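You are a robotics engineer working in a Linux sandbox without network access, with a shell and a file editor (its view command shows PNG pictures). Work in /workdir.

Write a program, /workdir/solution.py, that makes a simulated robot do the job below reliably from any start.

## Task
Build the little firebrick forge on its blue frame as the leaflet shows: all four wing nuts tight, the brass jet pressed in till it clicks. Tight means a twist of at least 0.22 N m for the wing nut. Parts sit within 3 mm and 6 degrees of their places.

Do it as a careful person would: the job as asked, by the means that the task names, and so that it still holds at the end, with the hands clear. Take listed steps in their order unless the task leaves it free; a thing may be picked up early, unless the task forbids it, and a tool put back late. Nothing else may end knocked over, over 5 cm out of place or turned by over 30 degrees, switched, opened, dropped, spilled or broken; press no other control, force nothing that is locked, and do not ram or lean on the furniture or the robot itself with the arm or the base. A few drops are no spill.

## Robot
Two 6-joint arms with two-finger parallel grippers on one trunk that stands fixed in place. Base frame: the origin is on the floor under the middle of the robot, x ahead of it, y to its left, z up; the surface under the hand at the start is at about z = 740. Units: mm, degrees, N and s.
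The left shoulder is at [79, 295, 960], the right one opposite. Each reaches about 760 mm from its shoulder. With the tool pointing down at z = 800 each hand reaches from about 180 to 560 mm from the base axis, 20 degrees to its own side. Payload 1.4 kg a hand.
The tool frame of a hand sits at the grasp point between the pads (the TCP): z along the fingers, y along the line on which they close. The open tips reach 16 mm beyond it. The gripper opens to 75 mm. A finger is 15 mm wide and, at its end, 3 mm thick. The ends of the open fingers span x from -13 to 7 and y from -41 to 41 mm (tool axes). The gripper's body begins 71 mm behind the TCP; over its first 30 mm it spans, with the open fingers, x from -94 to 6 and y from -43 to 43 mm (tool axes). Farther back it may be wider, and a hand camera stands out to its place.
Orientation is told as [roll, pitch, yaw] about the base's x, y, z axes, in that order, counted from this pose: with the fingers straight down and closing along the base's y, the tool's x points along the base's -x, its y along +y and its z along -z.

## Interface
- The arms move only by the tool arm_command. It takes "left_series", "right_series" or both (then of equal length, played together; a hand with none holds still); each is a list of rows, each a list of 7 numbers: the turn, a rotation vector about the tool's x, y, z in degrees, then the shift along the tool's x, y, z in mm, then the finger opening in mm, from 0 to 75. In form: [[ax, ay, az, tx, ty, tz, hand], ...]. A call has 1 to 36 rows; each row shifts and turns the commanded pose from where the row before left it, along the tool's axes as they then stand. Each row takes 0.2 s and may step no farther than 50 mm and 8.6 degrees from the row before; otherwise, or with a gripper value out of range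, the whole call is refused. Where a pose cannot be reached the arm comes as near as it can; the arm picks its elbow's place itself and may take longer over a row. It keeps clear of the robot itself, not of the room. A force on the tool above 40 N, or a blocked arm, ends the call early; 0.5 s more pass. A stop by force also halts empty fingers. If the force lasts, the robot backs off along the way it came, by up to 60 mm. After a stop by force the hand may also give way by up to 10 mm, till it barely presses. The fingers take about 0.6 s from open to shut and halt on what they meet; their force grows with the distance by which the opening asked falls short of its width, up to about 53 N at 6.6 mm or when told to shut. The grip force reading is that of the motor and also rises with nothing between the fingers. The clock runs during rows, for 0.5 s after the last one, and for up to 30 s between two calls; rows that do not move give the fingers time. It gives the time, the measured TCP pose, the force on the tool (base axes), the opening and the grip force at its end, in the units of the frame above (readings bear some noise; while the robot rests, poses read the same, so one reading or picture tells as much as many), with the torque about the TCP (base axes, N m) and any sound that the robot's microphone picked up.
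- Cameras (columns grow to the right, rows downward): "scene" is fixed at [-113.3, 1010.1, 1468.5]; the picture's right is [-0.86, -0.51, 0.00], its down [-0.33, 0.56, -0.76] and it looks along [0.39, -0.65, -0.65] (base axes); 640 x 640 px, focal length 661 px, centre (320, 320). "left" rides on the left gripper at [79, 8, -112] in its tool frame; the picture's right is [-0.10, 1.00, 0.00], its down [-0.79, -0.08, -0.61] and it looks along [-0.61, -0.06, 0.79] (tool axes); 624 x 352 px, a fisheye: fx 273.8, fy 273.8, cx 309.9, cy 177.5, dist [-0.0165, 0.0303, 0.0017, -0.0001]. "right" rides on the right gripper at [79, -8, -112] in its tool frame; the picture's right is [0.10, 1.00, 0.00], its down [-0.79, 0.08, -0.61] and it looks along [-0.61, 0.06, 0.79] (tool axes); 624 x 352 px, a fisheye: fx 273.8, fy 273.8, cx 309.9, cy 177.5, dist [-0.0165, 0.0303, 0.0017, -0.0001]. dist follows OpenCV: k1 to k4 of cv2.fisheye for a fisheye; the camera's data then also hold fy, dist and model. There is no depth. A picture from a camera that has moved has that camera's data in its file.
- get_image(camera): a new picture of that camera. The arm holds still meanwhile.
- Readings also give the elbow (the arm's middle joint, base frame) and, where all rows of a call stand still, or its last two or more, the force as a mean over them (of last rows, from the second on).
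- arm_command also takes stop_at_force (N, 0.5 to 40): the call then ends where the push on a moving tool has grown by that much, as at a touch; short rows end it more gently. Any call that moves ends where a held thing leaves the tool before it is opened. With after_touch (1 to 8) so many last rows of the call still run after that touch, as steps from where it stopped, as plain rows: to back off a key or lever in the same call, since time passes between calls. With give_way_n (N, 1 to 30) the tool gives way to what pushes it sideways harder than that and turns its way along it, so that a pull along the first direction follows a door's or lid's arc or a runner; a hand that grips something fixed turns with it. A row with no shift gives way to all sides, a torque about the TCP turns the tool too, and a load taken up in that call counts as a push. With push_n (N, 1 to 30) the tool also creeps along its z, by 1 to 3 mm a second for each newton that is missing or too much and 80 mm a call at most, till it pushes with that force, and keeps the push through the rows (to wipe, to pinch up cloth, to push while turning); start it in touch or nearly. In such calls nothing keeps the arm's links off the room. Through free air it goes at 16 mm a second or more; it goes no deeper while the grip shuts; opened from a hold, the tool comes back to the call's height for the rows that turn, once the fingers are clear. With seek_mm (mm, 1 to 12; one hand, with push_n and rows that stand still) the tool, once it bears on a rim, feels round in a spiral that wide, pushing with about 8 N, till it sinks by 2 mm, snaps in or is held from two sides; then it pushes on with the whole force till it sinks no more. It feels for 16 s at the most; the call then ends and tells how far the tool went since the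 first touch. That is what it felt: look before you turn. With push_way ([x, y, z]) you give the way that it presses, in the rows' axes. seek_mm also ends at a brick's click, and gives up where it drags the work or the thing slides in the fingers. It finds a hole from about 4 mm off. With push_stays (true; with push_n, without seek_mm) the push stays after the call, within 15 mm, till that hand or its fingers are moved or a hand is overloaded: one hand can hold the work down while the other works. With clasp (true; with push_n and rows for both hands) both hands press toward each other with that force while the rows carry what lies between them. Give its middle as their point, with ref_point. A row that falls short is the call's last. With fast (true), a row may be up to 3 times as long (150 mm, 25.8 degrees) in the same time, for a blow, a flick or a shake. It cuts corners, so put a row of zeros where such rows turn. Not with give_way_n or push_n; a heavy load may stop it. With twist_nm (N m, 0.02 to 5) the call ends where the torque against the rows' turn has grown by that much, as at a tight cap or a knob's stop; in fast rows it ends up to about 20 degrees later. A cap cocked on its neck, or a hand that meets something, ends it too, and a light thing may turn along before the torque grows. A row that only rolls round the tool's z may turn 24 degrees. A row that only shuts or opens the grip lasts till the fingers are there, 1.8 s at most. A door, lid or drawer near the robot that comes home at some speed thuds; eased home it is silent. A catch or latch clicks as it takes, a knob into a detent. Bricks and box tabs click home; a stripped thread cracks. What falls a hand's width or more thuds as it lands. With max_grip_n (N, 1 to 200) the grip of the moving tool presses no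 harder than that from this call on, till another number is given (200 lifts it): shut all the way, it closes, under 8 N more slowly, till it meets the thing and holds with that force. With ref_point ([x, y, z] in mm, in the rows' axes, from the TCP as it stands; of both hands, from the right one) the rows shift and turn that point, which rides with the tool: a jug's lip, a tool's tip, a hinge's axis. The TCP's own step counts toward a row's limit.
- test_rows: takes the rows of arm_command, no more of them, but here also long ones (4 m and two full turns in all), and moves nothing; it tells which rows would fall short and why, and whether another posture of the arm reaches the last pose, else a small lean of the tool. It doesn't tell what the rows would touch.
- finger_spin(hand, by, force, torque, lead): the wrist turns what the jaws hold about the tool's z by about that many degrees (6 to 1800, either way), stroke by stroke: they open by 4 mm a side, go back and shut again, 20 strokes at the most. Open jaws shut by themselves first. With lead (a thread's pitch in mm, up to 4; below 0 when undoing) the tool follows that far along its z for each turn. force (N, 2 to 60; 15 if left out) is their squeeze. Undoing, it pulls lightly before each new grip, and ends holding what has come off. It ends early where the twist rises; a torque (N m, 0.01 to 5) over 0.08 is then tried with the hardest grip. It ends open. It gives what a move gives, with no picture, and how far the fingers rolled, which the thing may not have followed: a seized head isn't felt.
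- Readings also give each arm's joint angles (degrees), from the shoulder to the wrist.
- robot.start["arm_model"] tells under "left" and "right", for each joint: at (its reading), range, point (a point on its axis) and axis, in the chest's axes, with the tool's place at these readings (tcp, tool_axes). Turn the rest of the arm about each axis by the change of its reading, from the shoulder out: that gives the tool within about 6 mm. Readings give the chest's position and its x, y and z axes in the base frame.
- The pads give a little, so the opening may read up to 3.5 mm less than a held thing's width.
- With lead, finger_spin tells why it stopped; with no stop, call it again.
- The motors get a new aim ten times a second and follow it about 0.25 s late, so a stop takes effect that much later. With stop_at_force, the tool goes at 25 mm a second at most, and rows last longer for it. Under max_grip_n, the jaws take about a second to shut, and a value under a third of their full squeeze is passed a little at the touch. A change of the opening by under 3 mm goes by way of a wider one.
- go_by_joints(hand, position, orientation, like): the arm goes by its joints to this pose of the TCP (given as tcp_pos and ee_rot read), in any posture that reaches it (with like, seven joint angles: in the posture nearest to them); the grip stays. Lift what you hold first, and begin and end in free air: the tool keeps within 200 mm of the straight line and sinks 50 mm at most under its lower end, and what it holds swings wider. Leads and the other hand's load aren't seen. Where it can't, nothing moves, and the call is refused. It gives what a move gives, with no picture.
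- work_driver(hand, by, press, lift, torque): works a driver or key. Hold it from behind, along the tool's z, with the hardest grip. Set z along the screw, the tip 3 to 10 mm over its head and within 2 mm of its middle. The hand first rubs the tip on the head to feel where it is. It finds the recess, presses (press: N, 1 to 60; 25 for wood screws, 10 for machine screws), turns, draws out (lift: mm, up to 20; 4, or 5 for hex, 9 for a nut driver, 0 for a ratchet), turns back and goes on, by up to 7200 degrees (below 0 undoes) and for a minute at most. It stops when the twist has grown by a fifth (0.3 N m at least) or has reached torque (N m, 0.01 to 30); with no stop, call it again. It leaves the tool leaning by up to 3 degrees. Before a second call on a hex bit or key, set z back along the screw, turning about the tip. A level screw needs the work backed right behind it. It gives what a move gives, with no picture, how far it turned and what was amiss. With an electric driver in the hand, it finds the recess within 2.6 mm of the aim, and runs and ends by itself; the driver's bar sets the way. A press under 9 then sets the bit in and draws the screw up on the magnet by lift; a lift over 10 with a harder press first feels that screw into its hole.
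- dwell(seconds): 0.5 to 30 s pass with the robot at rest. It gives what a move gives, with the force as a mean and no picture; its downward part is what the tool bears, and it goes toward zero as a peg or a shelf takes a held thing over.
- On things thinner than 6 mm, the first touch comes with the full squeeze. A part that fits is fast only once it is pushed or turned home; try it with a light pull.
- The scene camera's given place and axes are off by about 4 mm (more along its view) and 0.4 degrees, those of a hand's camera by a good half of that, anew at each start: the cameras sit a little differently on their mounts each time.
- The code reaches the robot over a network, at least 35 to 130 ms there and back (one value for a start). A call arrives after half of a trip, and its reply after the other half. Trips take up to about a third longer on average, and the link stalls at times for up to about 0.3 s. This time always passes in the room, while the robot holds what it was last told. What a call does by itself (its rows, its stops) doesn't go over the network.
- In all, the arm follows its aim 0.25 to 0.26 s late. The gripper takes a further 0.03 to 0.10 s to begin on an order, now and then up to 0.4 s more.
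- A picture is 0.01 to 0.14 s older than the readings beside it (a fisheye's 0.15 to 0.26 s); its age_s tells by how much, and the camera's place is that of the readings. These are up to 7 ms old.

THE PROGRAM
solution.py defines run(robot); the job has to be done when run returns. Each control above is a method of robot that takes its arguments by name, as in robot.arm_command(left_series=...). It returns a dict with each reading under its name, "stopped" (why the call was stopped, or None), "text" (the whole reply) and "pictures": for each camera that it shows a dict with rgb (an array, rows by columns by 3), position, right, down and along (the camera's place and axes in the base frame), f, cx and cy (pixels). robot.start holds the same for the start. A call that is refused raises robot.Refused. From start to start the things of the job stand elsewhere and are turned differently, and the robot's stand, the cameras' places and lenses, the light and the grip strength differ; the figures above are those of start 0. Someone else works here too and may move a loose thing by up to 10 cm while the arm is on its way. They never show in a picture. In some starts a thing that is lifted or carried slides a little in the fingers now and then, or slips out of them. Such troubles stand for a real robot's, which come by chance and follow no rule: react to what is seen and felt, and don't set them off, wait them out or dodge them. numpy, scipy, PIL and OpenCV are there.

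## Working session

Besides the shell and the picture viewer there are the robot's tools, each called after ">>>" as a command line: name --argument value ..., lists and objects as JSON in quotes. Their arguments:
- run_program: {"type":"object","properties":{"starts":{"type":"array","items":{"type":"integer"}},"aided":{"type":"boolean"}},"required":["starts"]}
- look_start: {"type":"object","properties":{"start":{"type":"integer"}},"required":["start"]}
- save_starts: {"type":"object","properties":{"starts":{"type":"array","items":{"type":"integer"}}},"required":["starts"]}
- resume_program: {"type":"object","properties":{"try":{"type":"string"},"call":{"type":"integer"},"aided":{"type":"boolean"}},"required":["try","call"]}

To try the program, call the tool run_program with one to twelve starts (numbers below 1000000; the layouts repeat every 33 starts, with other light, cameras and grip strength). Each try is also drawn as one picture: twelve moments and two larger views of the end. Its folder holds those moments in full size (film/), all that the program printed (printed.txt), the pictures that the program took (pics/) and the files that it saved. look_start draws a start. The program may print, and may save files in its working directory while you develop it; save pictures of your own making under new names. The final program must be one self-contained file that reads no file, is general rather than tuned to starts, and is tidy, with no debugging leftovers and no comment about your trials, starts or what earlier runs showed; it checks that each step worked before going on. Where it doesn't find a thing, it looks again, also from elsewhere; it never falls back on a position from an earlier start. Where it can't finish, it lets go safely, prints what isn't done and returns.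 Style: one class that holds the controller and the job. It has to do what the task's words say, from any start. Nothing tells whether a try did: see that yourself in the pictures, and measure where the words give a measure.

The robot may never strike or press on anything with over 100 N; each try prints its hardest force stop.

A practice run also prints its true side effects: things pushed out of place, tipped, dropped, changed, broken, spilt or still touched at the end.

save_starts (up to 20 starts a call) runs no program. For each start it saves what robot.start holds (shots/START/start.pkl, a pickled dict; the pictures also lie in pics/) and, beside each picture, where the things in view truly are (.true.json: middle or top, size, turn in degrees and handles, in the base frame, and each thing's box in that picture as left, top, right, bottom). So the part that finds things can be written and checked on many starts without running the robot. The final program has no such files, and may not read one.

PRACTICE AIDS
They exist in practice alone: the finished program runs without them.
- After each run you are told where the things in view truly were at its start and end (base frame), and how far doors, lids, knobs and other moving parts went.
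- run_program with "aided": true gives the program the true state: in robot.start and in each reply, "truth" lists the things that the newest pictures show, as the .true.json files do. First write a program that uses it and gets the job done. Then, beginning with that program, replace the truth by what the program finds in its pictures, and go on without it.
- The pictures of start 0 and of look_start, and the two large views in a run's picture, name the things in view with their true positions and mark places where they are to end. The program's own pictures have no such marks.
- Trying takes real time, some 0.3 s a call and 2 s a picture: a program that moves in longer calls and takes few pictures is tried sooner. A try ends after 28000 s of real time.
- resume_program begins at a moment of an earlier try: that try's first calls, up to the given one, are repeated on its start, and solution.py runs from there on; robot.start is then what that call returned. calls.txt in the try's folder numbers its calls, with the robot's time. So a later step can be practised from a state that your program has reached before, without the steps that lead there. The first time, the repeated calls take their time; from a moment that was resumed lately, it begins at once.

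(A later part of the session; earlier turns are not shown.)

```bash
cd /workdir && cat src/a_geom.py src/b_shapes.py
```

```text
"""Builds the firebrick forge with two soft arms and their hand cameras.

The arms' readings are off by several degrees, so one Kalman filter estimates the errors of both
arms together with the poses of all parts, by fitting the parts' edges in every picture.
Lengths are in mm and joint angles in degrees; a pose is a 4 x 4 matrix.
"""
import itertools
from types import SimpleNamespace

import cv2
import numpy as np

cv2.setNumThreads(1)

HANDS = ('left', 'right')
EX, EY, EZ = np.eye(3)
DEG = np.pi / 180
Record = type('Record', (SimpleNamespace,), dict(__eq__=object.__eq__, __hash__=object.__hash__))


# ---------------------------------------------------------------- poses

def norm(v):
    return np.sqrt((np.asarray(v) ** 2).sum(-1))


def unit(v):
    return v / (norm(v)[..., None] + 1e-12)


def wrap(angle, period=360):
    return (angle + period / 2) % period - period / 2


def shift(x=0., y=0., z=0.):
    T = np.tile(np.eye(4), np.broadcast(x, y, z).shape + (1, 1))
    T[..., 0, 3], T[..., 1, 3], T[..., 2, 3] = x, y, z
    return T


def turn(axis, angle):
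    """Turn by angle (one or many) about the axis 'x', 'y' or 'z'."""
    i = ('xyz'.index(axis) + 1) % 3
    j = (i + 1) % 3
    c, s = np.cos(np.radians(angle)), np.sin(np.radians(angle))
    T = np.tile(np.eye(4), np.shape(angle) + (1, 1))
    T[..., i, i], T[..., i, j], T[..., j, i], T[..., j, j] = c, -s, s, c
    return T


def inverse(T):
    out = np.array(T)
    out[..., :3, :3] = np.swapaxes(T[..., :3, :3], -1, -2)
    out[..., :3, 3] = -(out[..., :3, :3] @ T[..., :3, 3:])[..., 0]
    return out


def apply(T, points):
    """The points as moved by one pose, or by each of a stack of poses."""
    if T.ndim == 2:
        return points @ T[:3, :3].T + T[:3, 3]
    return points @ np.swapaxes(T[..., :3, :3], -1, -2) + T[..., None, :3, 3]


def motion(step):
    """The pose given by a shift and a rotation vector in radians."""
    T = shift(*step[:3])
    T[:3, :3] = cv2.Rodrigues(np.array(step[3:], float))[0]
    return T


def step_between(A, B):
    """Shift and rotation vector, in A's axes, that lead from pose A to pose B."""
    D = inverse(A) @ B
    return np.r_[D[:3, 3], cv2.Rodrigues(D[:3, :3])[0].ravel()]


def skew(v):
    return np.array([[0, -v[2], v[1]], [v[2], 0, -v[0]], [-v[1], v[0], 0]])


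def adjoint(T):
    """Carries a small motion from T's own axes into the axes that T is given in."""
    A = np.zeros((6, 6))
    A[:3, :3] = A[3:, 3:] = T[:3, :3]
    A[:3, 3:] = skew(T[:3, 3]) @ T[:3, :3]
    return A


def heading(T):
    return np.degrees(np.arctan2(T[1, 0] - T[0, 1], T[0, 0] + T[1, 1]))


def lean(T):
    return np.degrees(np.arccos(np.clip(T[2, 2], -1, 1)))


def line(A, B, pace=10.):
    """Poses on the straight way from A (left out) to B, at most pace apart."""
    step = step_between(A, B)
    n = int(max(norm(step[:3]), 250 * norm(step[3:])) / pace) + 1
    return np.array([A @ motion(step * k / n) for k in range(1, n + 1)])


def course(*corners):
    """Shifts along a way that leads from nought through these corners."""
    corners = shift(*np.transpose([(0, 0, 0), *corners]))
    return np.vstack([corners[:1], *(line(A, B, 14.) for A, B in zip(corners, corners[1:]))])


# ---------------------------------------------------------------- the arms

DOWN = np.diag([-1., 1., -1., 1.])
SHOULDER, UPPER_ARM, FOREARM, WRIST_LINK = 20., 264., (245., 60.), 74.
WRIST_TO_TCP = shift(-44., 0, -166.3) @ DOWN
JOINT_LOW = np.array([-100., -60., 8., -81., -81., -116.])
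JOINT_HIGH = np.array([100., 118., 175., 82., 81., 116.])
STIFFNESS = np.array([80., 80., 80., 40., 10., 10.]) * DEG      # N m per degree
FRICTION = np.array([.25, .9, .4, .3, .35, .35])                # degrees that a moving joint trails


def link_poses(base, q):
    q = np.moveaxis(np.asarray(q, float), -1, 0)
    links = [shift(*base) @ turn('z', q[0])]
    for link in (shift(SHOULDER) @ turn('y', q[1]),
                 shift(z=UPPER_ARM) @ turn('y', q[2] - 90),
                 shift(FOREARM[0], 0, FOREARM[1]) @ turn('y', q[3] - 90),
                 shift(z=-WRIST_LINK) @ turn('x', q[4]),
                 turn('z', q[5])):
        links.append(links[-1] @ link)
    return links


def forward(base, q, joints=False):
    """Tool poses at the joint angles q; with joints, also a point on each axis and the axes."""
    links = link_poses(base, q)
    tool = links[-1] @ WRIST_TO_TCP
    if not joints:
        return tool
    points = np.stack([T[..., :3, 3] for T in links], -2)
    axes = np.stack([T[..., :3, k] for T, k in zip(links, (2, 1, 1, 1, 0, 2))], -2)
    return tool, points, axes


def backward(base, T):
    """Joint angles for tool poses, and by how many degrees they keep off the nearest limit."""
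    W = T @ inverse(WRIST_TO_TCP)
    x, y, z = np.moveaxis(W[..., :3, 3] - base, -1, 0)
    bearing = np.degrees(np.arctan2(y, x))
    M = turn('z', -bearing) @ W
    pitch = np.arctan2(M[..., 0, 2], M[..., 2, 2])
    out = np.hypot(x, y) - SHOULDER + WRIST_LINK * np.sin(pitch)
    up = z + WRIST_LINK * np.cos(pitch)
    forearm = np.hypot(*FOREARM)
    cos_bend = (out ** 2 + up ** 2 - UPPER_ARM ** 2 - forearm ** 2) / (2 * UPPER_ARM * forearm)
    bend = np.arccos(np.clip(cos_bend, -1, 1))
    inner = np.arctan2(forearm * np.sin(bend), UPPER_ARM + forearm * np.cos(bend))
    shoulder = np.degrees(np.arctan2(out, up) - inner)
    elbow = np.degrees(bend + np.arctan2(FOREARM[1], FOREARM[0]))
    q = np.stack([bearing, shoulder, elbow, np.degrees(pitch) + 180 - shoulder - elbow,
                  -np.degrees(np.arcsin(np.clip(M[..., 1, 2], -1, 1))),
                  np.degrees(np.arctan2(M[..., 1, 0], M[..., 1, 1]))], -1)
    spare = np.minimum(q - JOINT_LOW, JOINT_HIGH - q).min(-1)
    return q, np.minimum(spare, (np.degrees(bend) - 12) / 2)


def jacobian(base, q):
    """Motion of the tool, in its own axes, for one degree at each joint."""
    T, points, axes = forward(base, q, joints=True)
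    R = T[:3, :3]
    return np.vstack([(np.cross(axes, T[:3, 3] - points) @ R).T, (axes @ R).T]) * DEG


def joint_torques(base, q, point, force):
    """Torques in N m that a force at a point puts on the joints."""
    _, points, axes = forward(base, q, joints=True)
    return (np.cross(point - points, force) * axes).sum(1) / 1000


def own_weight_torques(base, q):
    T, points, axes = forward(base, q, joints=True)
    masses = ((1.3, points[1:3].mean(0)), (1., points[2:4].mean(0)),
              (.45, points[4] + 40 * axes[4]), (.4, points[5] + 35 * T[:3, 2]),
              (.6, points[5] + 75 * T[:3, 2]))
    torques = np.zeros(6)
    for n, (mass, centre) in enumerate(masses, 2):
        arm = centre - points[:n]
        torques[:n] += mass * 9.81e-3 * (arm[:, 0] * axes[:n, 1] - arm[:, 1] * axes[:n, 0])
    return torques


def tool_pose(base, bearing, reach, z, tilt=0., roll=0.):
    """A tool pose told from the arm's first axis; tilt leans the fingers outward."""
    return (shift(base[0], base[1], z) @ turn('z', bearing) @ shift(reach)
            @ turn('y', -tilt) @ turn('z', roll) @ DOWN)


def eased(path, pace, least=2, swing=8.2):
    """Joint angles for each row on a way through the path, with a soft start and end."""
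    poses = forward((0, 0, 0), path)
    steps = np.array([step_between(A, B) for A, B in zip(poses, poses[1:])])
    costs = np.r_[0, np.cumsum(np.maximum(norm(steps[:, :3]) / pace,
                                          norm(steps[:, 3:]) / DEG / min(pace / 2, swing)) + 1e-9)]
    for rows in itertools.count(least):
        speeds = np.minimum(np.minimum(np.arange(rows), np.arange(rows)[::-1]) * .35 + .2, 1)
        if speeds.sum() > costs[-1]:
            marks = np.cumsum(speeds) / speeds.sum() * costs[-1]
            return np.array([np.interp(marks, costs, angles) for angles in np.transpose(path)]).T


def cheapest_way(costs):
    """The nodes on the cheapest way from node 0 to node 1, or None."""
    left = np.where(np.arange(len(costs)) == 1, 0, np.inf)
    for _ in range(5):
        left = np.minimum(left, (costs + left).min(1))
    way = [0]
    while way[-1] != 1 and left[0] < np.inf:
        way.append(int((costs[way[-1]] + left).argmin()))
    return way if len(way) > 1 else None


# ---------------------------------------------------------------- shapes
# A solid is a row: round or not, z from, z to, then middle x, y and half sizes x, y at both ends.

def block(x, y, z, top=None):
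    """A box over the ranges x, y and z; top gives other x and y ranges for its end at z[1]."""
    ends = [[(a[0] + a[1]) / 2, (b[0] + b[1]) / 2, abs(a[1] - a[0]) / 2, abs(b[1] - b[0]) / 2]
            for a, b in ((x, y), top or (x, y))]
    return [[0, *z, *ends[0], *ends[1]]]


def cuboid(length, width, height):
    return block((-length / 2, length / 2), (-width / 2, width / 2), (0, height))


def lathe(*profile, x=0., y=0.):
    """A turned body; the profile lists (radius, z)."""
    return [[1, z0, z1, x, y, r0, r0, x, y, r1, r1]
            for (r0, z0), (r1, z1) in zip(profile, profile[1:]) if z1 > z0]


def circle(radius, z, x=0., y=0.):
    a = np.linspace(0, 2 * np.pi, 41)
    return np.c_[x + radius * np.cos(a), y + radius * np.sin(a), np.full(len(a), z)]


def creases(solid):
    """The sharp edges of a solid, as lines through points."""
    ends = ((solid[1], *solid[3:7]), (solid[2], *solid[7:11]))
    if solid[0]:
        return [circle(r, z, x, y) for z, x, y, r, _ in ends]
    corners = ((1, 1), (-1, 1), (-1, -1), (1, -1), (1, 1))
    rims = [np.array([(x + i * a, y + j * b, z) for i, j in corners]) for z, x, y, a, b in ends]
    return rims + [np.array(pair) for pair in zip(rims[0][:4], rims[1][:4])]


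def beads(path, spacing):
    """Evenly spread points on a line, each with the piece of line that it stands for."""
    out = []
    for a, b in zip(path[:-1], path[1:]):
        n = max(int(norm(b - a) / spacing), 1)
        out.append(np.c_[a + (np.arange(n)[:, None] + .5) / n * (b - a),
                         np.tile((b - a) / n, (n, 1))])
    return np.vstack(out)


def shape(*pieces, marks=(), outline=None, spacing=1., **facts):
    """Pieces are (colour, solids); marks are further edges; outline replaces the solids' edges."""
    solids = np.array([solid for _, part in pieces for solid in part], float)
    colours = np.array([list(COLOURS).index(colour) for colour, part in pieces for _ in part])
    paths = [(colours[0], np.array(path, float)) for path in (outline or marks)]
    if not outline:
        paths += [(c, path) for c, solid in zip(colours, solids) for path in creases(solid)]
    paths = {path.tobytes(): (c, beads(path, spacing)) for c, path in paths}.values()
    edges = np.vstack([np.c_[found, np.full(len(found), c)] for c, found in paths])
    corners = [np.vstack(creases(solid)) for solid in solids]
    middles = np.array([(c.min(0) + c.max(0)) / 2 for c in corners])
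    low, high = np.vstack(corners).min(0), np.vstack(corners).max(0)
    wires = [path for solid in solids for path in creases(solid)]
    wires += [path for solid in solids if solid[0] for path in np.stack(creases(solid), 1)[::5]]
    return Record(solids=solids, colours=colours, edges=edges, middles=middles, low=low, high=high,
                  radii=np.array([norm(c - m).max() for c, m in zip(corners, middles)]),
                  centre=(low + high) / 2, radius=norm(high - low) / 2,
                  hull=thinned(np.vstack([beads(path, spacing)[:, :3] for path in wires]),
                               5 * spacing), **facts)


def thinned(points, spacing):
    """Some of the points, the outermost first, so that none is farther than spacing from them."""
    gap = norm(points - points.mean(0)) + 1e4
    chosen = []
    while gap.max() > spacing:
        chosen.append(points[gap.argmax()])
        gap = np.minimum(gap, norm(points - chosen[-1]))
    return np.array(chosen)


def section(solids, z):
    """Middle and half sizes of the solids at the heights z."""
    part = np.clip((z - solids[..., 1]) / (solids[..., 2] - solids[..., 1]), 0, 1)[..., None]
    cut = solids[..., 3:7] + part * (solids[..., 7:] - solids[..., 3:7])
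    return cut[..., :2], cut[..., 2:]


def distance(solids, points):
    """Distance of the points from the nearest of the solids, below zero inside."""
    nearest = np.inf
    for solid in solids:
        middle, half = section(solid, points[..., 2])
        off = np.abs(points[..., :2] - middle)
        if solid[0]:
            side = norm(off) - half[..., 0]
        else:
            side = norm(np.maximum(off - half, 0)) + np.minimum((off - half).max(-1), 0)
        end = np.maximum(solid[1] - points[..., 2], points[..., 2] - solid[2])
        nearest = np.minimum(nearest, np.hypot(np.maximum(side, 0), np.maximum(end, 0))
                             + np.minimum(np.maximum(side, end), 0))
    return nearest


def pierces(solids, a, b, grow):
    """Whether each stretch from a to b runs through its solid, grown by that much."""
    rise = b[:, 2] - a[:, 2] + 1e-9
    cuts = np.sort([(solids[:, 1] - grow - a[:, 2]) / rise,
                    (solids[:, 2] + grow - a[:, 2]) / rise], 0).clip(0, 1)
    ends = a + cuts[..., None] * (b - a)
    middle, half = section(solids, ends[..., 2])
    off, half = ends[..., :2] - middle, half + grow[:, None]
    over = np.concatenate([off - half, -off - half], -1)
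    crossing = over[0] / (over[0] - over[1] + 1e-9)
    in_box = (~(over > 0).all(0).any(1) & (np.where(over[0] > 0, crossing, 0).max(1)
                                           < np.where(over[1] > 0, crossing, 1).min(1)))
    way, widening = off[1] - off[0], half[1, :, 0] - half[0, :, 0]
    square = (way ** 2).sum(1) - widening ** 2
    slope = (way * off[0]).sum(1) - widening * half[0, :, 0]
    part = np.where(square > 1e-9, -slope / np.maximum(square, 1e-9), square + 2 * slope < 0)
    part = part.clip(0, 1)
    in_cone = norm(off[0] + part[:, None] * way) < half[0, :, 0] + part * widening
    return (cuts[0] < cuts[1]) & np.where(solids[:, 0] > 0, in_cone, in_box)


def hidden(points, bodies):
    """Which points lie behind any of the bodies (shape, pose, growth), seen from the origin."""
    out = np.zeros(len(points), bool)
    counts = [len(form.solids) for form, _, _ in bodies]
    poses = np.repeat([T for _, T, _ in bodies], counts, 0)
    grow = np.repeat([g for _, _, g in bodies], counts)
    solids, middles, radii = (np.concatenate([getattr(form, name) for form, _, _ in bodies])
                              for name in ('solids', 'middles', 'radii'))
    middles = apply(poses, middles[:, None])[:, 0]
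    along = (unit(points) @ middles.T).clip(0, None)
    ray, k = np.nonzero(((middles ** 2).sum(1) - along ** 2 < (radii + 2 * np.abs(grow)) ** 2)
                        & (along - radii < norm(points)[:, None]))
    back = inverse(poses)[k]
    ends = apply(back, points[ray, None])[:, 0]
    out[ray[pierces(solids[k], back[:, :3, 3], ends, grow[k])]] = True
    return out


def contours(form, eye):
    """The edges of a shape, with the outlines of its round solids as seen from the eye."""
    found = [form.edges]
    for (is_round, z0, z1, x, y, r0, *_, r1), colour in zip(form.solids, form.colours):
        if not is_round:
            continue
        cosine = (r0 + (r1 - r0) * (eye[2] - z0) / (z1 - z0)) / (norm(eye[:2] - (x, y)) + 1e-9)
        for side in (1, -1) if abs(cosine) < 1 else ():
            a = np.arctan2(eye[1] - y, eye[0] - x) + side * np.arccos(cosine)
            ends = [(x + r * np.cos(a), y + r * np.sin(a), z) for r, z in ((r0, z0), (r1, z1))]
            points = beads(np.array(ends), 1.)
            found.append(np.c_[points, np.full(len(points), colour)])
    return np.vstack(found)


def gaps(form, poses, other, pose, far):
    """Distance between a shape at each of the poses and another shape, told up to far."""
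    between = inverse(pose) @ poses
    out = np.full(len(poses), far)
    near = np.flatnonzero(distance(other.solids, apply(between, form.centre[None]))[:, 0]
                          < form.radius + far)
    if len(near):
        out[near] = np.minimum(
            distance(other.solids, apply(between[near], form.hull)).min(1),
            distance(form.solids, apply(inverse(between[near]), other.hull)).min(1))
    return np.minimum(out, far)
```

```bash
cd /workdir && cat src/c_parts.py src/d_pictures.py
```

```text
# ---------------------------------------------------------------- the parts

# A tone is brightness, redness and blueness: logarithms, taken against the table's wood.
# A colour is how common it is, how much it scatters, and its tones from shade to full light.
COLOURS = {
    'wood': (4, 1, [(-1, .02, 0), (0, 0, 0), (.3, -.01, 0)]),
    'pale': (1, 1, [(-.4, -.07, .06), (.1, -.09, .09), (.9, -.16, .18), (.6, -.19, .25)]),
    'orange': (1, 1.1, [(-.7, .19, -.07), (-.3, .15, 0), (.3, .07, .07), (.75, .03, .11)]),
    'blue': (1, 2, [(-1.2, -.4, .45), (-.2, -.42, .48), (.3, -.42, .48)]),
    'grey': (1, 1.1, [(-.8, -.06, .13), (-.1, -.13, .24), (.3, -.17, .29), (.9, -.19, .3)]),
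    'red': (1, 3, [(-1.8, .68, 0), (0, .56, .15)]),
    'brass': (1, 2.2, [(-1, .22, -.75), (-.45, .12, -.6), (0, .05, -.42), (.7, -.06, -.35)]),
    'teak': (2, 1, [(-.6, .11, -.1), (-.1, .07, -.04), (.2, .06, -.04)]),
    'black': (1, 1.5, [(-2, 0, .1), (-1.2, .02, .08), (-.75, -.08, .2)]),
}
TABLE_Z, TABLE_DEPTH, TABLE_LENGTH = 740., 710., 1310.
PLATE_TOP, BAR_TOP, STUD_TOP = 20., 151., 164.
STUDS = [(x, y) for y in (55., -55.) for x in (82., -82.)]
WING = [(7, 0), (17.9, 12), (18.7, 14.6), (17.4, 17.1), (14.7, 17.8), (12.4, 16.5), (5.8, 9)]
WING_CUTS = np.array([(0, 5, 7), (9, 5.8, 15.2), (13, 9.3, 18.3), (17.1, 13.3, 17.4)])

# period: the turn after which a shape looks the same; heights: where its colour is looked for.
SHAPES = {
    'frame': shape(('blue', block((-95.2, 95.2), (-90.1, 90.1), (15.6, PLATE_TOP))
                    + block((76, 78.7), (-85.6, 85.6), (PLATE_TOP, 26.5))
                    + block((-78.7, -76), (-85.6, 85.6), (PLATE_TOP, 26.5))
                    + block((-77.5, 77.5), (84.2, 86.6), (PLATE_TOP, 38.8))),
                   ('grey', [lathe((3.9, PLATE_TOP), (3.9, STUD_TOP), x=x, y=y)[0]
                             for x, y in STUDS]),
                   spacing=2., period=360, heights=(18, 35), weight=19),
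    'leaflet': shape(('pale', block((-2.6, 154), (-211, 211), (0, 266.8), ((151.1, 154), (-211, 211)))),
                     outline=[[(0, -211.3, 4.7), (151, -211.3, 266.8), (151, 211.3, 266.8),
                               (0, 211.3, 4.7), (0, -211.3, 4.7)]], spacing=4., period=360),
    'flat': shape(('pale', cuboid(150.2, 55.3, 32)),
                  spacing=1.5, period=180, heights=(10, 30), weight=1.6),
    'bored': shape(('pale', cuboid(150.2, 55.4, 32)), marks=[circle(15.3, 32)],
                   spacing=1.5, period=180, heights=(10, 30), weight=1.5),
    'long': shape(('orange', cuboid(165, 38, 57)),
                  spacing=1.5, period=180, heights=(8, 54), weight=2.1),
    'short': shape(('orange', cuboid(70, 38, 56)),
                   spacing=1.5, period=180, heights=(8, 53), weight=.9),
    'bar': shape(('grey', cuboid(194.6, 24.7, 10)), marks=[circle(5, 10, 82), circle(5, 10, -82)],
                 spacing=1.5, period=180, heights=(7,), weight=3.6),
    'bell': shape(('red', lathe((14.8, 0), (14.8, 21), (24.9, 36), (24.9, 50.2))),
                  marks=[circle(21.9, 50.2)], period=0, heights=(10, 46), weight=.5),
    'nozzle': shape(('grey', lathe((12.2, 0), (14.5, 2.5), (14.5, 23.6), (21, 23.6), (21, 27.7),
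                                   (15.1, 27.7), (15.1, 46))),
                    outline=[circle(12.2, 0), circle(21, 23.6), circle(21, 27.7),
                             circle(15.1, 27.7), circle(15.1, 46), circle(11.6, 46)],
                    period=0, heights=(10, 26, 43), weight=1.),
    'pipe': shape(('black', lathe((10.5, 0), (10.5, 85))), marks=[circle(7.7, 85)],
                  period=0, heights=(8, 42, 77), weight=1.),
    'rest': shape(('teak', cuboid(110, 49.6, 12) + lathe((9, 12), (9, 28), x=-30)
                   + lathe((9, 12), (9, 28), x=30)), period=180, heights=(10,)),
    'jet': shape(('brass', lathe((1.2, 0), (3, 3.8), (3, 12.8), (6.9, 12.8), (7.4, 13.6),
                                 (7.4, 29.6), (6.9, 30.4), (3.6, 30.4), (4.3, 34.4), (4.3, 38.8),
                                 (3.4, 43.8))),
                 outline=[circle(1.2, 0), circle(6.9, 12.8), circle(6.9, 30.4), circle(3.6, 30.4),
                          circle(3.4, 43.8)],
                 spacing=.7, period=0, heights=(6, 21, 38), weight=.3),
    'nut': shape(('grey', lathe((7.1, 0), (7.1, 9.1)) + [
        block(s * a[1:], (-1.6, 1.6), (a[0], b[0]), top=(s * b[1:], (-1.6, 1.6)))[0]
        for s in (1, -1) for a, b in zip(WING_CUTS, WING_CUTS[1:])]),
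        outline=[circle(7.1, 0), circle(7.1, 9.1), circle(4.1, 9.1)]
        + [[(s * x, y, z) for x, z in WING] for s in (1, -1) for y in (1.6, -1.6)],
        spacing=.7, period=180, heights=(7.5, 14.5), weight=.15),
}
COUNTS = {kind: {'flat': 5, 'long': 2, 'bar': 2, 'nut': 4}.get(kind, 1) for kind in SHAPES}


def place(kind, x, y, z, depth, *entry, gap=0.):
    """A place in the frame's axes. A part comes in by the corners of entry, the last one first,
    and goes depth deep between guides, onto a stud or into a socket. A brick is set down gap
    beside its place, to leave room for a finger, and is then pushed home."""
    return Record(kind=kind, pose=shift(x, y, z) @ turn('z', 90 * (kind == 'long')),
                  depth=depth, entry=np.array(entry or [(0, 0, depth + 18)]), gap=gap, done=False)


def places(far):
    """The places in the leaflet's order; far is the side of the frame that is away from the robot."""
    return [place('flat', 0, 55, 20, 7, (0, -4, 13), (0, -42, 15)),
            place('flat', 0, 0, 20, 7, (0, -3, 14), (0, -3, 42), gap=-11),
            place('flat', 0, -55.5, 20, 7, (0, -3, 14), (0, -13, 42), gap=-11),
            place('long', 56, 0, 52, 0, (0, 0, 7), (-16, 0, 16)),
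            place('long', -56, 0, 52, 0, (0, 0, 7), (16, 0, 16), (20, 0, 66)),
            place('short', 0, 63.5, 52, 57),
            place('flat', 0, 55.5 * far, 109, 0, (0, 0, 9), (0, -41 * far, 14)),
            place('bored', 0, 0, 109, 0, (0, 0, 9), (0, 0, 42), gap=-14 * far),
            place('flat', 0, -55.5 * far, 109, 0, (0, 0, 9), (0, -27 * far, 14), gap=-14 * far),
            place('bar', 0, 55 * far, 141, 23), place('bar', 0, -55 * far, 141, 23),
            *[place('nut', x, y, 157.5, 5.9) for x, y in STUDS],
            place('nozzle', 0, 0, 117.3, 23.7), place('pipe', 0, 0, 143, 20),
            place('bell', 0, 0, 210, 18), place('jet', 0, 0, 247.3, 12.8)]


BRICKS = ('flat', 'bored', 'long', 'short')
TIGHT = .7      # N m, with a good margin for the joints' friction
RESTS_ON = {'nozzle': 'bored', 'pipe': 'nozzle', 'bell': 'pipe', 'jet': 'bell'}
FORGE = shape(('blue', cuboid(200, 180, 170) + lathe((25, 170), (25, 290))), spacing=3.)

# Sections of a finger in the tool's axes: z, far x, near x, inner y, outer y.
FINGER = np.array([(-64, -94, 8, 2.8, 26), (-53, -94, 8, 2.8, 26), (-35.3, -54, 7.3, 2.8, 16.8),
                   (-12.3, -30.3, 6.8, .7, 7.7), (.7, -18, 6.5, -.1, 5.5), (16.5, -4.9, 6.2, 0, 2.9)])


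def finger(side):
    cuts = FINGER * (1, 1, 1, side, side)
    solids = [block(a[1:3], a[3:], (a[0], b[0]), top=(b[1:3], b[3:]))[0]
              for a, b in zip(cuts, cuts[1:])]
    z, far, near, inner, outer = cuts[2:].T
    return shape(('black', solids), outline=[[*zip(far, inner, z), (near[-1], 0, z[-1]),
                                              *np.c_[near, outer, z][::-1]]])


FINGERS = {side: finger(side) for side in (1, -1)}
PALM = shape(('black', block((-96, 12), (-45, 45), (-90, -62)) + lathe((30, -200), (30, -90), x=-44)),
             spacing=3.)
CAMERA_ARM = shape(('black', block((-16, 72), (-12, 12), (-127, -117))
                    + block((71, 99), (-19, 19), (-134, -106))), spacing=3.)
ARM_LINKS = [shape(('black', solids), spacing=10.) for solids in (
    lathe((45, -90), (45, 300)),
    block((-45, 280), (-40, 40), (-35, 100)),
    block((-35, 95), (-40, 40), (-110, 35)))]
CAMERA = {'left': motion([79.3, 7.6, -111.3, *np.radians([-28.44, -31.38, 91.78])]),
          'right': motion([79.3, -7.6, -111.3, *np.radians([-30.56, -27.72, 81.11])])}
TRUNK = shape(('black', block((-90, 160), (-468, 468), (817, 900)) + lathe((50, 892), (70, 1500), x=-20)
               + lathe((55, 892), (55, 1020), x=60, y=300) + lathe((55, 892), (55, 1020), x=60, y=-300)),
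              spacing=30.)
SLAB = shape(('wood', block((-2e3, 2e3), (-2e3, 2e3), (-2e3, 0))), spacing=1e3)

FINGERTIP = np.array([.6, 0, 16.5])


def holds(width, rise, heights, tilts, alongs=(0,), every=180):
    """Ways to hold a part: where the fingertips are on it, and how the hand leans."""
    height, tilt, along = np.array(list(itertools.product(heights, tilts, alongs)), float).T
    poses = (shift(along, 0, height + 5.6 * np.abs(np.sin(tilt * DEG))) @ turn('y', -tilt) @ DOWN
             @ shift(*-FINGERTIP))
    return Record(width=width, rise=rise, way=course(rise * EZ), poses=poses,
                  headings=turn('z', np.arange(0, 360, every)),
                  merits=-((tilt - 15) / 22) ** 2 - (along / 25) ** 2 - (height - heights[0]) / 4)


def alike(kind, target):
    """All poses of a part that do as well as the target pose."""
    return target @ HOLDS['stud' if kind == 'nut' else kind].headings


BRICK_TILTS, BRICK_SPOTS = range(-26, 65, 9), (-64, -48, -36, -24, -12, 0, 16, 32)
ROUND_TILTS = (0, 10, 20, 28, 36, 44, 52, 60, 68)
HOLDS = {
    'flat': holds(55, 30, (16, 22.5), BRICK_TILTS, BRICK_SPOTS),
    'bored': holds(55, 30, (16,), BRICK_TILTS, BRICK_SPOTS),
    'long': holds(38, 34, (35, 43), BRICK_TILTS, BRICK_SPOTS),
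    'short': holds(38, 32, (36, 42), BRICK_TILTS, (-22, -11, 0, 12)),
    'bar': holds(24.7, 26, (3.2,), range(-16, 33, 8)),
    'nut': holds(14, 32, (2,), (-14, -6, 4, 14, 22, 30, 40)),
    'wings': holds(50, 28, (4.5,), (14, 22, 30, 40), every=7.5),
    'push': holds(0, 34, (20,), BRICK_TILTS, (6, -22, 32)),
    'stud': holds(8, 46, (132,), ROUND_TILTS, every=20),
    'nozzle': holds(30, 32, (33.5,), ROUND_TILTS, every=20),
    'pipe': holds(21, 46, (55,), ROUND_TILTS, every=20),
    'bell': holds(49.8, 34, (33,), ROUND_TILTS, every=20),
    'jet': holds(15, 44, (20,), ROUND_TILTS, every=20),
}


# ---------------------------------------------------------------- pictures

LIGHT = ((np.arange(256) / 255) ** 1.5).astype(np.float32)
TONE_AXES = np.float32([[1 / 3, 1, 0], [1 / 3, -1, -1], [1 / 3, 0, 1]])
TONE_CELLS = 40
TONE_LOW, TONE_STEP = np.float32([-2, -.6, -.75]), np.float32([.085, .033, .037])


def colour_table():
    """For each colour and each cell of tones, the chance that the tone belongs to the colour."""
    tones = TONE_LOW + TONE_STEP * np.indices([TONE_CELLS] * 3).reshape(3, -1).T
    chances = []
    for weight, scatter, knots in COLOURS.values():
        best = 0
        for tone in beads(np.array(knots), .1)[:, :3]:
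            wide = scatter * (1 + max(-tone[0], 0))
            off = (((tones - tone) / (.16, .025 * wide, .035 * wide)) ** 2).sum(1)
            best = np.maximum(best, weight * (1 + off / 8) ** -5.5 / wide)
        chances.append(best)
    rivals = np.full((len(COLOURS),) * 2, .1)
    rivals[0] = rivals[:, 0] = rivals[np.diag_indices(len(COLOURS))] = 1
    return np.float32(chances / (rivals @ chances + 1e-4))


CHANCES = colour_table()


def colour_chance(view, colour, pixels):
    return CHANCES[colour, sample(view.tones, pixels, cv2.INTER_NEAREST)]


def make_lens(picture):
    angles = np.linspace(0, 1.6, 800)
    bent = angles * np.polyval([*picture['dist'][::-1], 1], angles ** 2)
    return Record(focal=np.array([picture['f'], picture['fy']]), angles=angles, bent=bent,
                  centre=np.array([picture['cx'], picture['cy']]),
                  size=np.array(picture['rgb'].shape[1::-1]))


def project(lens, points):
    off_axis = np.hypot(points[..., 0], points[..., 1]) + 1e-9
    bent = np.interp(np.arctan2(off_axis, points[..., 2]), lens.angles, lens.bent)
    return points[..., :2] * (bent / off_axis)[..., None] * lens.focal + lens.centre


def rays(lens, pixels):
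    flat = (pixels - lens.centre) / lens.focal
    angle = np.interp(norm(flat), lens.bent, lens.angles)[..., None]
    return np.concatenate([unit(flat) * np.sin(angle), np.cos(angle)], -1)


def in_picture(lens, pixels):
    off = pixels - (lens.size - 1) / 2
    return (np.abs(off) < lens.size / 2 - 4).all(-1) & (norm(off) < lens.size[0] / 2 - 8)


def sample(image, pixels, method=cv2.INTER_LINEAR):
    return cv2.remap(image, pixels.astype(np.float32), None, method,
                     borderMode=cv2.BORDER_REPLICATE)


def visible_edges(lens, form, M, others):
    """Points on those edges that show of a shape whose pose in the camera's axes is M."""
    edges = contours(form, inverse(M)[:3, 3])
    pixels = project(lens, apply(M, edges[:, :3]))
    along = project(lens, apply(M, edges[:, :3] + edges[:, 3:6])) - pixels
    length = norm(along) * in_picture(lens, pixels)
    keep = np.flatnonzero(np.diff(np.cumsum(length) // max(1.5, length.sum() / 450), prepend=0))
    keep = keep[~hidden(apply(M, edges[keep, :3]), [(form, M, -.1)] + others)]
    edges, pixels, along = edges[keep], pixels[keep], unit(along[keep])
    across = np.c_[-along[:, 1], along[:, 0]]
    beside = np.abs(across @ pixels.T - (across * pixels).sum(1)[:, None])
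    ahead = np.abs(along @ pixels.T - (along * pixels).sum(1)[:, None])
    crowded = ((beside > .6) & (beside < 2.2) & (ahead < max(1., length.sum() / 800))
               & (np.abs(along @ along.T) > .9)).any(1)
    sides = 3000 * rays(lens, np.vstack([pixels + 1.2 * across, pixels - 1.2 * across]))
    covered = hidden(sides, [(form, M, 0.)]).reshape(2, -1).astype(int)
    points = apply(M, edges[:, :3])
    gain = np.stack([((project(lens, points + .01 * axis) - pixels) * across).sum(1) / .01
                     for axis in M[:3, :3].T], 1)
    return Record(points=edges[:, :3], pixels=pixels, across=across,
                  inward=covered[0] - covered[1], crowded=crowded,
                  colours=edges[:, 6].astype(int), gain=np.c_[gain, np.cross(edges[:, :3], gain)])


def edge_candidates(view, edges, reach):
    """Steps in the picture across each edge point: how far off they lie and how well they suit."""
    steps = np.arange(-reach - 2., reach + 2.1, .5)
    pixels = edges.pixels[:, None] + steps[:, None] * edges.across[:, None]
    along = edges.across[:, None, ::-1] * (1, -1)
    light = cv2.LUT(view.rgb, LIGHT)
    profile = sum(sample(light, pixels + k * along, cv2.INTER_CUBIC) for k in (-1, 0, 1)) / 3
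    slope = norm(profile[:, 2:] - profile[:, :-2])[:, 2:-2]
    before, here, after = slope[:, :-2], slope[:, 1:-1], slope[:, 2:]
    offsets = steps[4:-4] + .25 * (before - after) / np.minimum(before - 2 * here + after, -1e-9)
    contrast = 1.5 * here / (norm(profile[:, 4:-4]) + .03)
    worth = ((here > before) & (here >= after)) * np.clip((contrast - .04) / .16, 0, 1)
    own = colour_chance(view, edges.colours[:, None], pixels)
    ahead, behind = own[:, 8:], own[:, :-8]
    inward = edges.inward[:, None]
    inside, outside = np.where(inward > 0, ahead, behind), np.where(inward > 0, behind, ahead)
    worth *= .2 + .8 * np.where(inward == 0, .5 * np.maximum(ahead, behind),
                                inside * (1 - .6 * outside))
    best = np.argsort(-worth, 1)[:, :min(2 + reach // 3, 6)]
    return np.take_along_axis(offsets, best, 1), np.take_along_axis(worth, best, 1)


def fit_edges(view, form, M, prior, others):
    """Fits a shape to the picture, starting from the pose M with the covariance prior.

    Gives the small motion found, the information that the picture holds about it, and the share
    of the edges that were met; or None if too little of the shape is in view.
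    """
    step, stiffness = np.zeros(6), np.linalg.inv(prior)
    for attempt in range(4):
        edges = visible_edges(view.lens, form, M @ motion(step), others)
        if len(edges.pixels) < 12:
            return None
        gain = edges.gain
        trust = np.where(edges.crowded, .3, 1) / (1 + len(gain) / 30)
        spread = .5 if attempt else np.percentile(((gain @ prior) * gain).sum(1), 80) ** .5
        offsets, worth = edge_candidates(view, edges, int(min(3 * spread + 2, 30)))
        starts = np.random.default_rng(0).normal(size=(int(min(5 * spread ** 2, 150)), 6))
        tries = step + np.vstack([np.zeros(6), starts @ np.linalg.cholesky(prior).T])
        for width in np.geomspace(np.clip(.6 * spread, .9, 4), .6, 8 if spread > 1 else 4):
            misses = offsets - ((tries - step) @ gain.T)[..., None]
            chance = worth * np.exp(-.5 * (misses / width) ** 2)
            total = chance.sum(2)
            weight = trust * total / (total + .08) / (.6 * width) ** 2
            wanted = (chance * offsets).sum(2) / (total + 1e-9) + gain @ step
            scores = (2 * np.log1p(total / .08) @ trust
                      - .5 * ((tries @ stiffness) * tries).sum(1))
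            best = np.argsort(-scores)[:int(.65 * len(scores)) + 2]
            information = (gain.T * weight[best, None]) @ gain
            pull = (weight * wanted)[best] @ gain
            tries = np.linalg.solve(information + stiffness, pull[..., None])[..., 0]
        moved = np.abs(gain @ (tries[0] - step)).max()
        step = tries[0]
        if moved < 1.:
            break
    met = np.average((total / (total + .08))[best[0]],
                     weights=trust * np.where(edges.inward, 1, .3))
    inside = edges.pixels + 1.5 * edges.inward[:, None] * edges.across
    filled = colour_chance(view, edges.colours[:, None], inside[:, None]).mean()
    return Record(filled=filled, step=step, information=information[0], pull=pull[0], met=met,
                  shown=np.abs(gain @ step).mean(),
                  count=len(gain), good=met > .45 and step @ stiffness @ step < 40)


# ---------------------------------------------------------------- charts of the table

CELL = 3.


def grid(xs, ys):
    return np.dstack(np.meshgrid(np.arange(*xs, CELL), np.arange(*ys, CELL), TABLE_Z,
                                 indexing='ij'))


def uncovered(view, bodies):
    """A mask, of a quarter of the picture's size, of what these bodies leave in sight."""
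    pixels = np.mgrid[:view.lens.size[0]:4, :view.lens.size[1]:4].T
    covered = hidden(3000 * rays(view.lens, pixels.reshape(-1, 2)), bodies)
    return np.float32(in_picture(view.lens, pixels) & ~covered.reshape(pixels.shape[:2]))


def chart(views, colour, points):
    """How well the colour shows at these points in all views, the near ones counting most."""
    total, weights = 0, .03
    for view in views:
        local = apply(inverse(view.camera), points)
        pixels = project(view.lens, local)
        weight = sample(view.free, pixels / 4) * (400 / norm(local)) ** 3
        total = total + weight * (colour_chance(view, colour, pixels) - .3)
        weights = weights + weight
    return np.float32(total / weights + .3)


def match(views, form, stance, points):
    """For each point on the table, how well a shape in this stance fits there, and its turn."""
    hull = apply(stance, form.hull)
    span = CELL * (norm(hull[:, :2]).max() // CELL + 4)
    around = grid((-span, span + 1), (-span, span + 1)) * (1, 1, 0)
    heights = form.heights if lean(stance) < 1 else hull[:, 2].max() * np.array([.3, .7])
    charts = [chart(views, form.colours[0], points + z * EZ) for z in heights]
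    period = form.period if lean(stance) < 1 else 360
    best, yaws = np.full(points.shape[:2], -1.), np.zeros(points.shape[:2])
    for yaw in np.arange(0, period or 1, min(900 / span, 20)):
        kernels = []
        for z in heights:
            gap = distance(form.solids, apply(inverse(turn('z', yaw) @ stance), around + z * EZ))
            kernels.append([np.clip(.5 - gap / CELL, 0, 1), np.abs(gap - 7) < 4])
        kernels = np.float32(kernels) / np.sum(kernels, (0, 2, 3), keepdims=True)
        score = sum(cv2.filter2D(c, -1, inside - .7 * ring) for c, (inside, ring)
                    in zip(charts, kernels))
        yaws[score > best], best = yaw, np.maximum(best, score)
    return best, yaws


def end_of_wood(places, share):
    """Where the wood ends on the way along these places."""
    gone = np.convolve(share < .25, np.ones(4), 'valid') == 4
    return places[gone.argmax() if gone.any() else -1]
```

```bash
cd /workdir && cat src/e_filter.py
```

```text
# ---------------------------------------------------------------- the robot and its job

# An arm's errors: joint offsets, joint give under load, shift and lean of its foot, shift and
# turn of its camera, and the joints' play at the moment.
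OFFSET, GIVE, FOOT, MOUNT, PLAY = (slice(6 * k, 6 * k + 6) for k in range(5))
USUAL_ERRORS = np.r_[0, .5, 0, 0, 0, 0, 0, .04, .03, .48, .97, .9,
                     0, 0, 2, .1 * DEG, -.95 * DEG, 0, np.zeros(12)]
ERROR_SPREAD = np.r_[.45, .45, .55, 2.4, 1.3, 3, 0, .02, .04, .1, .15, .2,
                     3, 3, 3, .15 * DEG, .35 * DEG, 0, 1.6, 1.6, 2.5, [.25 * DEG] * 3,
                     .1, .05, .05, .06, .08, .08]
ERROR_CAUSES = np.diag(ERROR_SPREAD)
ERROR_CAUSES[[12, 13], [3, 4]] = ERROR_SPREAD[3:5] * (4.2, -1.5)
TRAIL = np.array([.55, 0, 0, .05, .22, .2])     # share of a joint's lag that its link adds


def spread(across, up, tilt, yaw):
    """Covariance of a pose, from its spreads in mm and degrees."""
    return np.diag(np.square([across, across, up, tilt * DEG, tilt * DEG, yaw * DEG]))


PICTURE_NOISE = spread(.08, .08, .04, .04)
SHOVE, NUDGE, WOBBLE = spread(3, .05, .03, 3), spread(1, .02, .01, 1), spread(.6, .1, 1, 1)
SLIP = np.diag(np.square([4, .3, 4, 2 * DEG, 8 * DEG, 2 * DEG]))

# Where the left and the right hand look from: bearing, reach, tilt and roll.
SURVEY = [((0, 215, 0, 0), (0, 215, 0, 0)), ((-50, 250, 0, 0), (-4, 330, 4, -70)),
          ((-38, 410, 11, -20), (-4, 440, 15, -50)), ((-12, 440, 15, 50), (8, 440, 15, 45)),
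          ((25, 410, 11, 20), (40, 410, 11, 20)), ((50, 260, 0, 0), (50, 250, 0, 0)),
          ((8, 330, 4, 80), (14, 330, 4, -85))]


class Setback(Exception):
    """A step did not work out."""


class ForgeBuilder:
    """Controls both arms, keeps track of all parts and builds the forge."""

    def __init__(self, robot):
        self.robot = robot
        self.things, self.views, self.built, self.clicked = [], [], {}, False
        self.surveyed, self.places, self.reviewed = False, [], False
        self.last_seen = np.array([400., -200., TABLE_Z])
        self.dice, self.whim = np.random.default_rng(0), 0.
        self.table = Record(front=300., right=-450., back=850., left=550.)
        self.covariance = np.kron(np.eye(2), ERROR_CAUSES @ ERROR_CAUSES.T)
        self.arms = []
        for k, hand in enumerate(HANDS):
            points = robot.start['arm_model'][hand]['point']
            base = np.round(robot.start['chest position']) + (*points[0][:2], points[1][2])
            self.arms.append(Record(
                kind='arm', hand=hand, side=1 - 2 * k, base=base, errors=USUAL_ERRORS.copy(),
                slots=np.arange(30) + 30 * k, held=None, q=None, wood=None, burden=0.))
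        for arm in self.arms:
            arm.aim = self.read_pose(robot.start, arm)
            arm.grip = min(robot.start[arm.hand + '_opening'], 75)
        self.take_readings(robot.start)

    # ------------------------------------------------------------ the filter

    @staticmethod
    def read_pose(reply, arm):
        roll, pitch, yaw = reply[arm.hand + '_ee_rot']
        return (shift(*reply[arm.hand + '_tcp_pos'])
                @ turn('z', yaw) @ turn('y', pitch) @ turn('x', roll) @ DOWN)

    def take_readings(self, reply):
        self.reply = reply
        for arm in self.arms:
            s = arm.side
            q = np.delete(reply[arm.hand + '_joint angles'], 2) * (-s, 1, 1, 1, s, s)
            q[4] -= 90 * s
            weights = np.repeat([.03 / .12, .03 / (.06 * DEG)], 3)
            J = jacobian(arm.base, q) * weights[:, None]
            rest = step_between(forward(arm.base, q), self.read_pose(reply, arm)) * weights
            q += np.linalg.solve(J.T @ J + np.eye(6), J.T @ rest)
            if arm.q is not None:
                self.forget_play(arm, np.abs(q - arm.q))
            arm.q, arm.opening = q, reply[arm.hand + '_opening']
            arm.lag = backward(arm.base, arm.aim)[0] - q
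            self.refresh(arm)

    def forget_play(self, arm, travel):
        """The farther a joint has moved, the less is known of its play."""
        kept, slots = np.exp(-travel / .3), arm.slots[PLAY]
        arm.errors[PLAY] *= kept
        self.covariance[slots] *= kept[:, None]
        self.covariance[:, slots] *= kept
        self.covariance[slots, slots] += (1 - kept ** 2) * ERROR_SPREAD[PLAY] ** 2

    @staticmethod
    def load_torques(arm, q):
        centre, weight = FINGERTIP, arm.burden
        if arm.held:
            form = SHAPES[arm.held.kind]
            centre, weight = apply(arm.held.pose, form.centre), form.weight + arm.burden
        return joint_torques(arm.base, q, apply(forward(arm.base, q), centre), -weight * EZ)

    def strain(self, arm):
        """How far the joints trail their command because of friction or of a touch."""
        return arm.lag + self.load_torques(arm, arm.q) / STIFFNESS

    @staticmethod
    def foot(arm):
        return shift(*arm.base) @ motion(arm.errors[FOOT]) @ shift(*-arm.base)

    def refresh(self, arm):
        """Works out where the tool truly is, and how that depends on the arm's errors."""
        load, strain = self.load_torques(arm, arm.q), self.strain(arm)
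        touch = (np.clip(strain, -1.5 * FRICTION, 1.5 * FRICTION) - strain) * STIFFNESS
        torques = own_weight_torques(arm.base, arm.q) + load + touch
        q = (arm.q + arm.errors[OFFSET] + arm.errors[GIVE] * torques + arm.errors[PLAY]
             - TRAIL * np.clip(strain, -FRICTION, FRICTION))
        arm.tool = self.foot(arm) @ forward(arm.base, q)
        J = jacobian(arm.base, q)
        arm.gain = np.hstack([J, J * torques, adjoint(inverse(arm.tool) @ shift(*arm.base)),
                              np.zeros((6, 6)), J])

    def where(self, body):
        """The pose of a thing, or of an arm's tool, in the base frame."""
        if body.kind == 'arm':
            return body.tool
        return self.where(body.parent) @ body.pose if body.parent else body.pose

    def gain(self, body):
        """How a body moves, in its own axes, with each number of the filter."""
        G = np.zeros((6, len(self.covariance)))
        if body is None:
            return G
        G[:, body.slots] = body.gain if body.kind == 'arm' else np.eye(6)
        if body.kind != 'arm':
            G += adjoint(inverse(body.pose)) @ self.gain(body.parent)
        return G

    def camera(self, arm):
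        mount = CAMERA[arm.hand] @ motion(arm.errors[MOUNT])
        G = adjoint(inverse(mount)) @ self.gain(arm)
        G[:, arm.slots[MOUNT]] = np.eye(6)
        return arm.tool @ mount, G

    def learn(self, G, information, pull, noise=PICTURE_NOISE):
        """Takes in a measurement of the motion G x state, given in information form."""
        shared = self.covariance @ G.T
        damping = np.linalg.inv(np.eye(6) + information @ (G @ shared + noise))
        change = shared @ damping @ pull
        self.covariance -= shared @ damping @ information @ shared.T
        self.covariance = (self.covariance + self.covariance.T) / 2
        for arm in self.arms:
            arm.errors += change[arm.slots]
            arm.tool = arm.tool @ motion(arm.gain @ change[arm.slots])
        for thing in self.things:
            thing.pose = thing.pose @ motion(change[thing.slots])

    def add_thing(self, kind, pose, doubt):
        taken = [thing.slots[0] for thing in self.things]
        first = next(k for k in itertools.count(60, 6) if k not in taken)
        thing = Record(kind=kind, slots=first + np.arange(6), fit=None)
        self.covariance = np.pad(self.covariance, (0, max(first + 6 - len(self.covariance), 0)))
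        self.things.append(thing)
        self.put(thing, pose, doubt)
        return thing

    def put(self, thing, pose, doubt, parent=None):
        """Forgets where a thing was and takes it to be at this pose on its parent."""
        thing.pose, thing.parent, thing.misses, thing.doubt = pose, parent, 0, np.zeros((6, 6))
        self.covariance[thing.slots] = self.covariance[:, thing.slots] = 0
        self.unsettle(thing, doubt)

    def unsettle(self, thing, doubt):
        """Adds doubt about a thing: in the tool's axes if it is held, else in the base's."""
        level = shift(*SHAPES[thing.kind].centre)
        level[:3, :3] = self.where(thing)[:3, :3].T
        A = adjoint(inverse(thing.pose) @ shift(z=10) if thing.parent in self.arms else level)
        self.covariance[np.ix_(thing.slots, thing.slots)] += A @ doubt @ A.T

    def attach(self, thing, parent):
        """From now on the thing moves with the parent: an arm, another thing or None."""
        pose = inverse(self.where(parent)) @ self.where(thing) if parent else self.where(thing)
        G = self.gain(thing) - adjoint(inverse(pose)) @ self.gain(parent)
        self.covariance[thing.slots] = G @ self.covariance
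        self.covariance[:, thing.slots] = self.covariance @ G.T
        thing.pose, thing.parent = pose, parent

    # ------------------------------------------------------------ seeing

    def other(self, arm):
        return self.arms[arm is self.arms[0]]

    @staticmethod
    def hand_bodies(tool, opening):
        return [(PALM, tool)] + [(FINGERS[s], tool @ shift(y=s * opening / 2)) for s in FINGERS]

    def arm_bodies(self, arm):
        """The shapes that an arm is made of, each with its pose."""
        return (self.hand_bodies(arm.tool, arm.opening) + [(CAMERA_ARM, arm.tool)]
                + list(zip(ARM_LINKS, link_poses(arm.base, arm.q)[1:4])))

    def make_view(self, arm, picture):
        """A picture together with the robot's state and the colours as against the table's."""
        camera = self.camera(arm)[0]
        view = Record(arm=arm, rgb=np.ascontiguousarray(picture['rgb']), lens=make_lens(picture),
                      reply=self.reply, aims=[a.aim for a in self.arms])
        self.place_view(view)
        pixels = np.mgrid[:view.lens.size[0]:8, :view.lens.size[1]:8].reshape(2, -1).T
        pixels = pixels[in_picture(view.lens, pixels)]
        ways = rays(view.lens, pixels)
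        spots = ways * ((TABLE_Z - camera[2, 3]) / np.minimum(ways @ camera[2, :3], -.01))[:, None]
        bare = (self.table_margin(apply(camera, spots)) > 0) & ~hidden(spots, self.blockers(view))
        logs = np.log(view.rgb + np.float32(6))
        tones = cv2.blur(logs, (3, 3))[pixels[bare, 1], pixels[bare, 0]]
        if len(tones) > 40 or arm.wood is None:
            warmth = tones[:, 0] - tones[:, 2]
            wood = np.median(tones[warmth >= np.percentile(warmth, 60)], 0)
            for _ in range(3):
                likeness = np.exp(-.5 * norm((tones - wood) @ TONE_AXES / (.25, .04, .06)) ** 2)
                wood = np.average(tones, 0, likeness + 1e-9)
            arm.wood = wood if arm.wood is None else (arm.wood + wood) / 2
        cells = ((logs - np.float32(arm.wood)) @ TONE_AXES - TONE_LOW) / TONE_STEP
        view.tones = (np.rint(cells).clip(0, TONE_CELLS - 1)
                      @ np.float32([TONE_CELLS ** 2, TONE_CELLS, 1])).astype(np.uint16)
        return view

    def place_view(self, view):
        arm = view.arm
        view.camera = self.camera(arm)[0]
        view.robot = ([(*body, 1.) for body in self.hand_bodies(arm.tool, arm.opening)]
                      + [(*body, 5.) for body in self.arm_bodies(self.other(arm))])

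    def table_margin(self, points):
        """How far the points lie inside the table's edges."""
        x, y, table = points[..., 0], points[..., 1], self.table
        return np.min([x - table.front, table.back - x, y - table.right, table.left - y], 0)

    def blockers(self, view, but=None):
        """All that can hide something in this view, in the camera's axes."""
        bodies = view.robot + [(SHAPES[t.kind], self.where(t), -.8)
                               for t in self.things if t is not but]
        back = inverse(view.camera)
        return [(form, back @ T, grow) for form, T, grow in bodies]

    def sight_fingers(self, view):
        """Learns from the own fingers how the camera sits on the hand."""
        arm = view.arm
        for side, form in FINGERS.items():
            camera, G = self.camera(arm)
            finger_pose = shift(y=side * arm.opening / 2)
            M = inverse(camera) @ arm.tool @ finger_pose
            G = adjoint(inverse(finger_pose)) @ self.gain(arm) - adjoint(inverse(M)) @ G
            fit = fit_edges(view, form, M, G @ self.covariance @ G.T + 9 * PICTURE_NOISE, [])
            if fit and fit.met > .5:
                self.learn(G, fit.information, fit.pull, 9 * PICTURE_NOISE)

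    def sight(self, view, thing, doubt=0 * SHOVE, enough=.45):
        """Fits a thing in a view and learns from it. Gives the fit, or None if out of sight."""
        self.place_view(view)
        form, M = SHAPES[thing.kind], inverse(view.camera) @ self.where(thing)
        middle, held = apply(M, form.centre), thing.parent in self.arms
        if norm(middle) > 18 * form.radius or middle[2] < -form.radius:
            return None
        G = self.gain(thing) - adjoint(inverse(M)) @ self.camera(view.arm)[1]
        size_doubt = (7 / form.radius) ** 2 if held else .4 / form.radius
        ray = np.r_[inverse(M)[:3, 3] - form.centre, 0, 0, 0] * size_doubt
        before, noise = self.covariance.copy(), PICTURE_NOISE + np.outer(ray, ray)
        self.unsettle(thing, doubt)
        fit = fit_edges(view, form, M, G @ self.covariance @ G.T + noise, self.blockers(view, thing))
        if fit:
            fit.good &= fit.met > enough
        if fit and fit.good and (not held or fit.shown > .4):
            self.learn(G, fit.information, fit.pull, noise)
        else:
            self.covariance = before
        return fit
```

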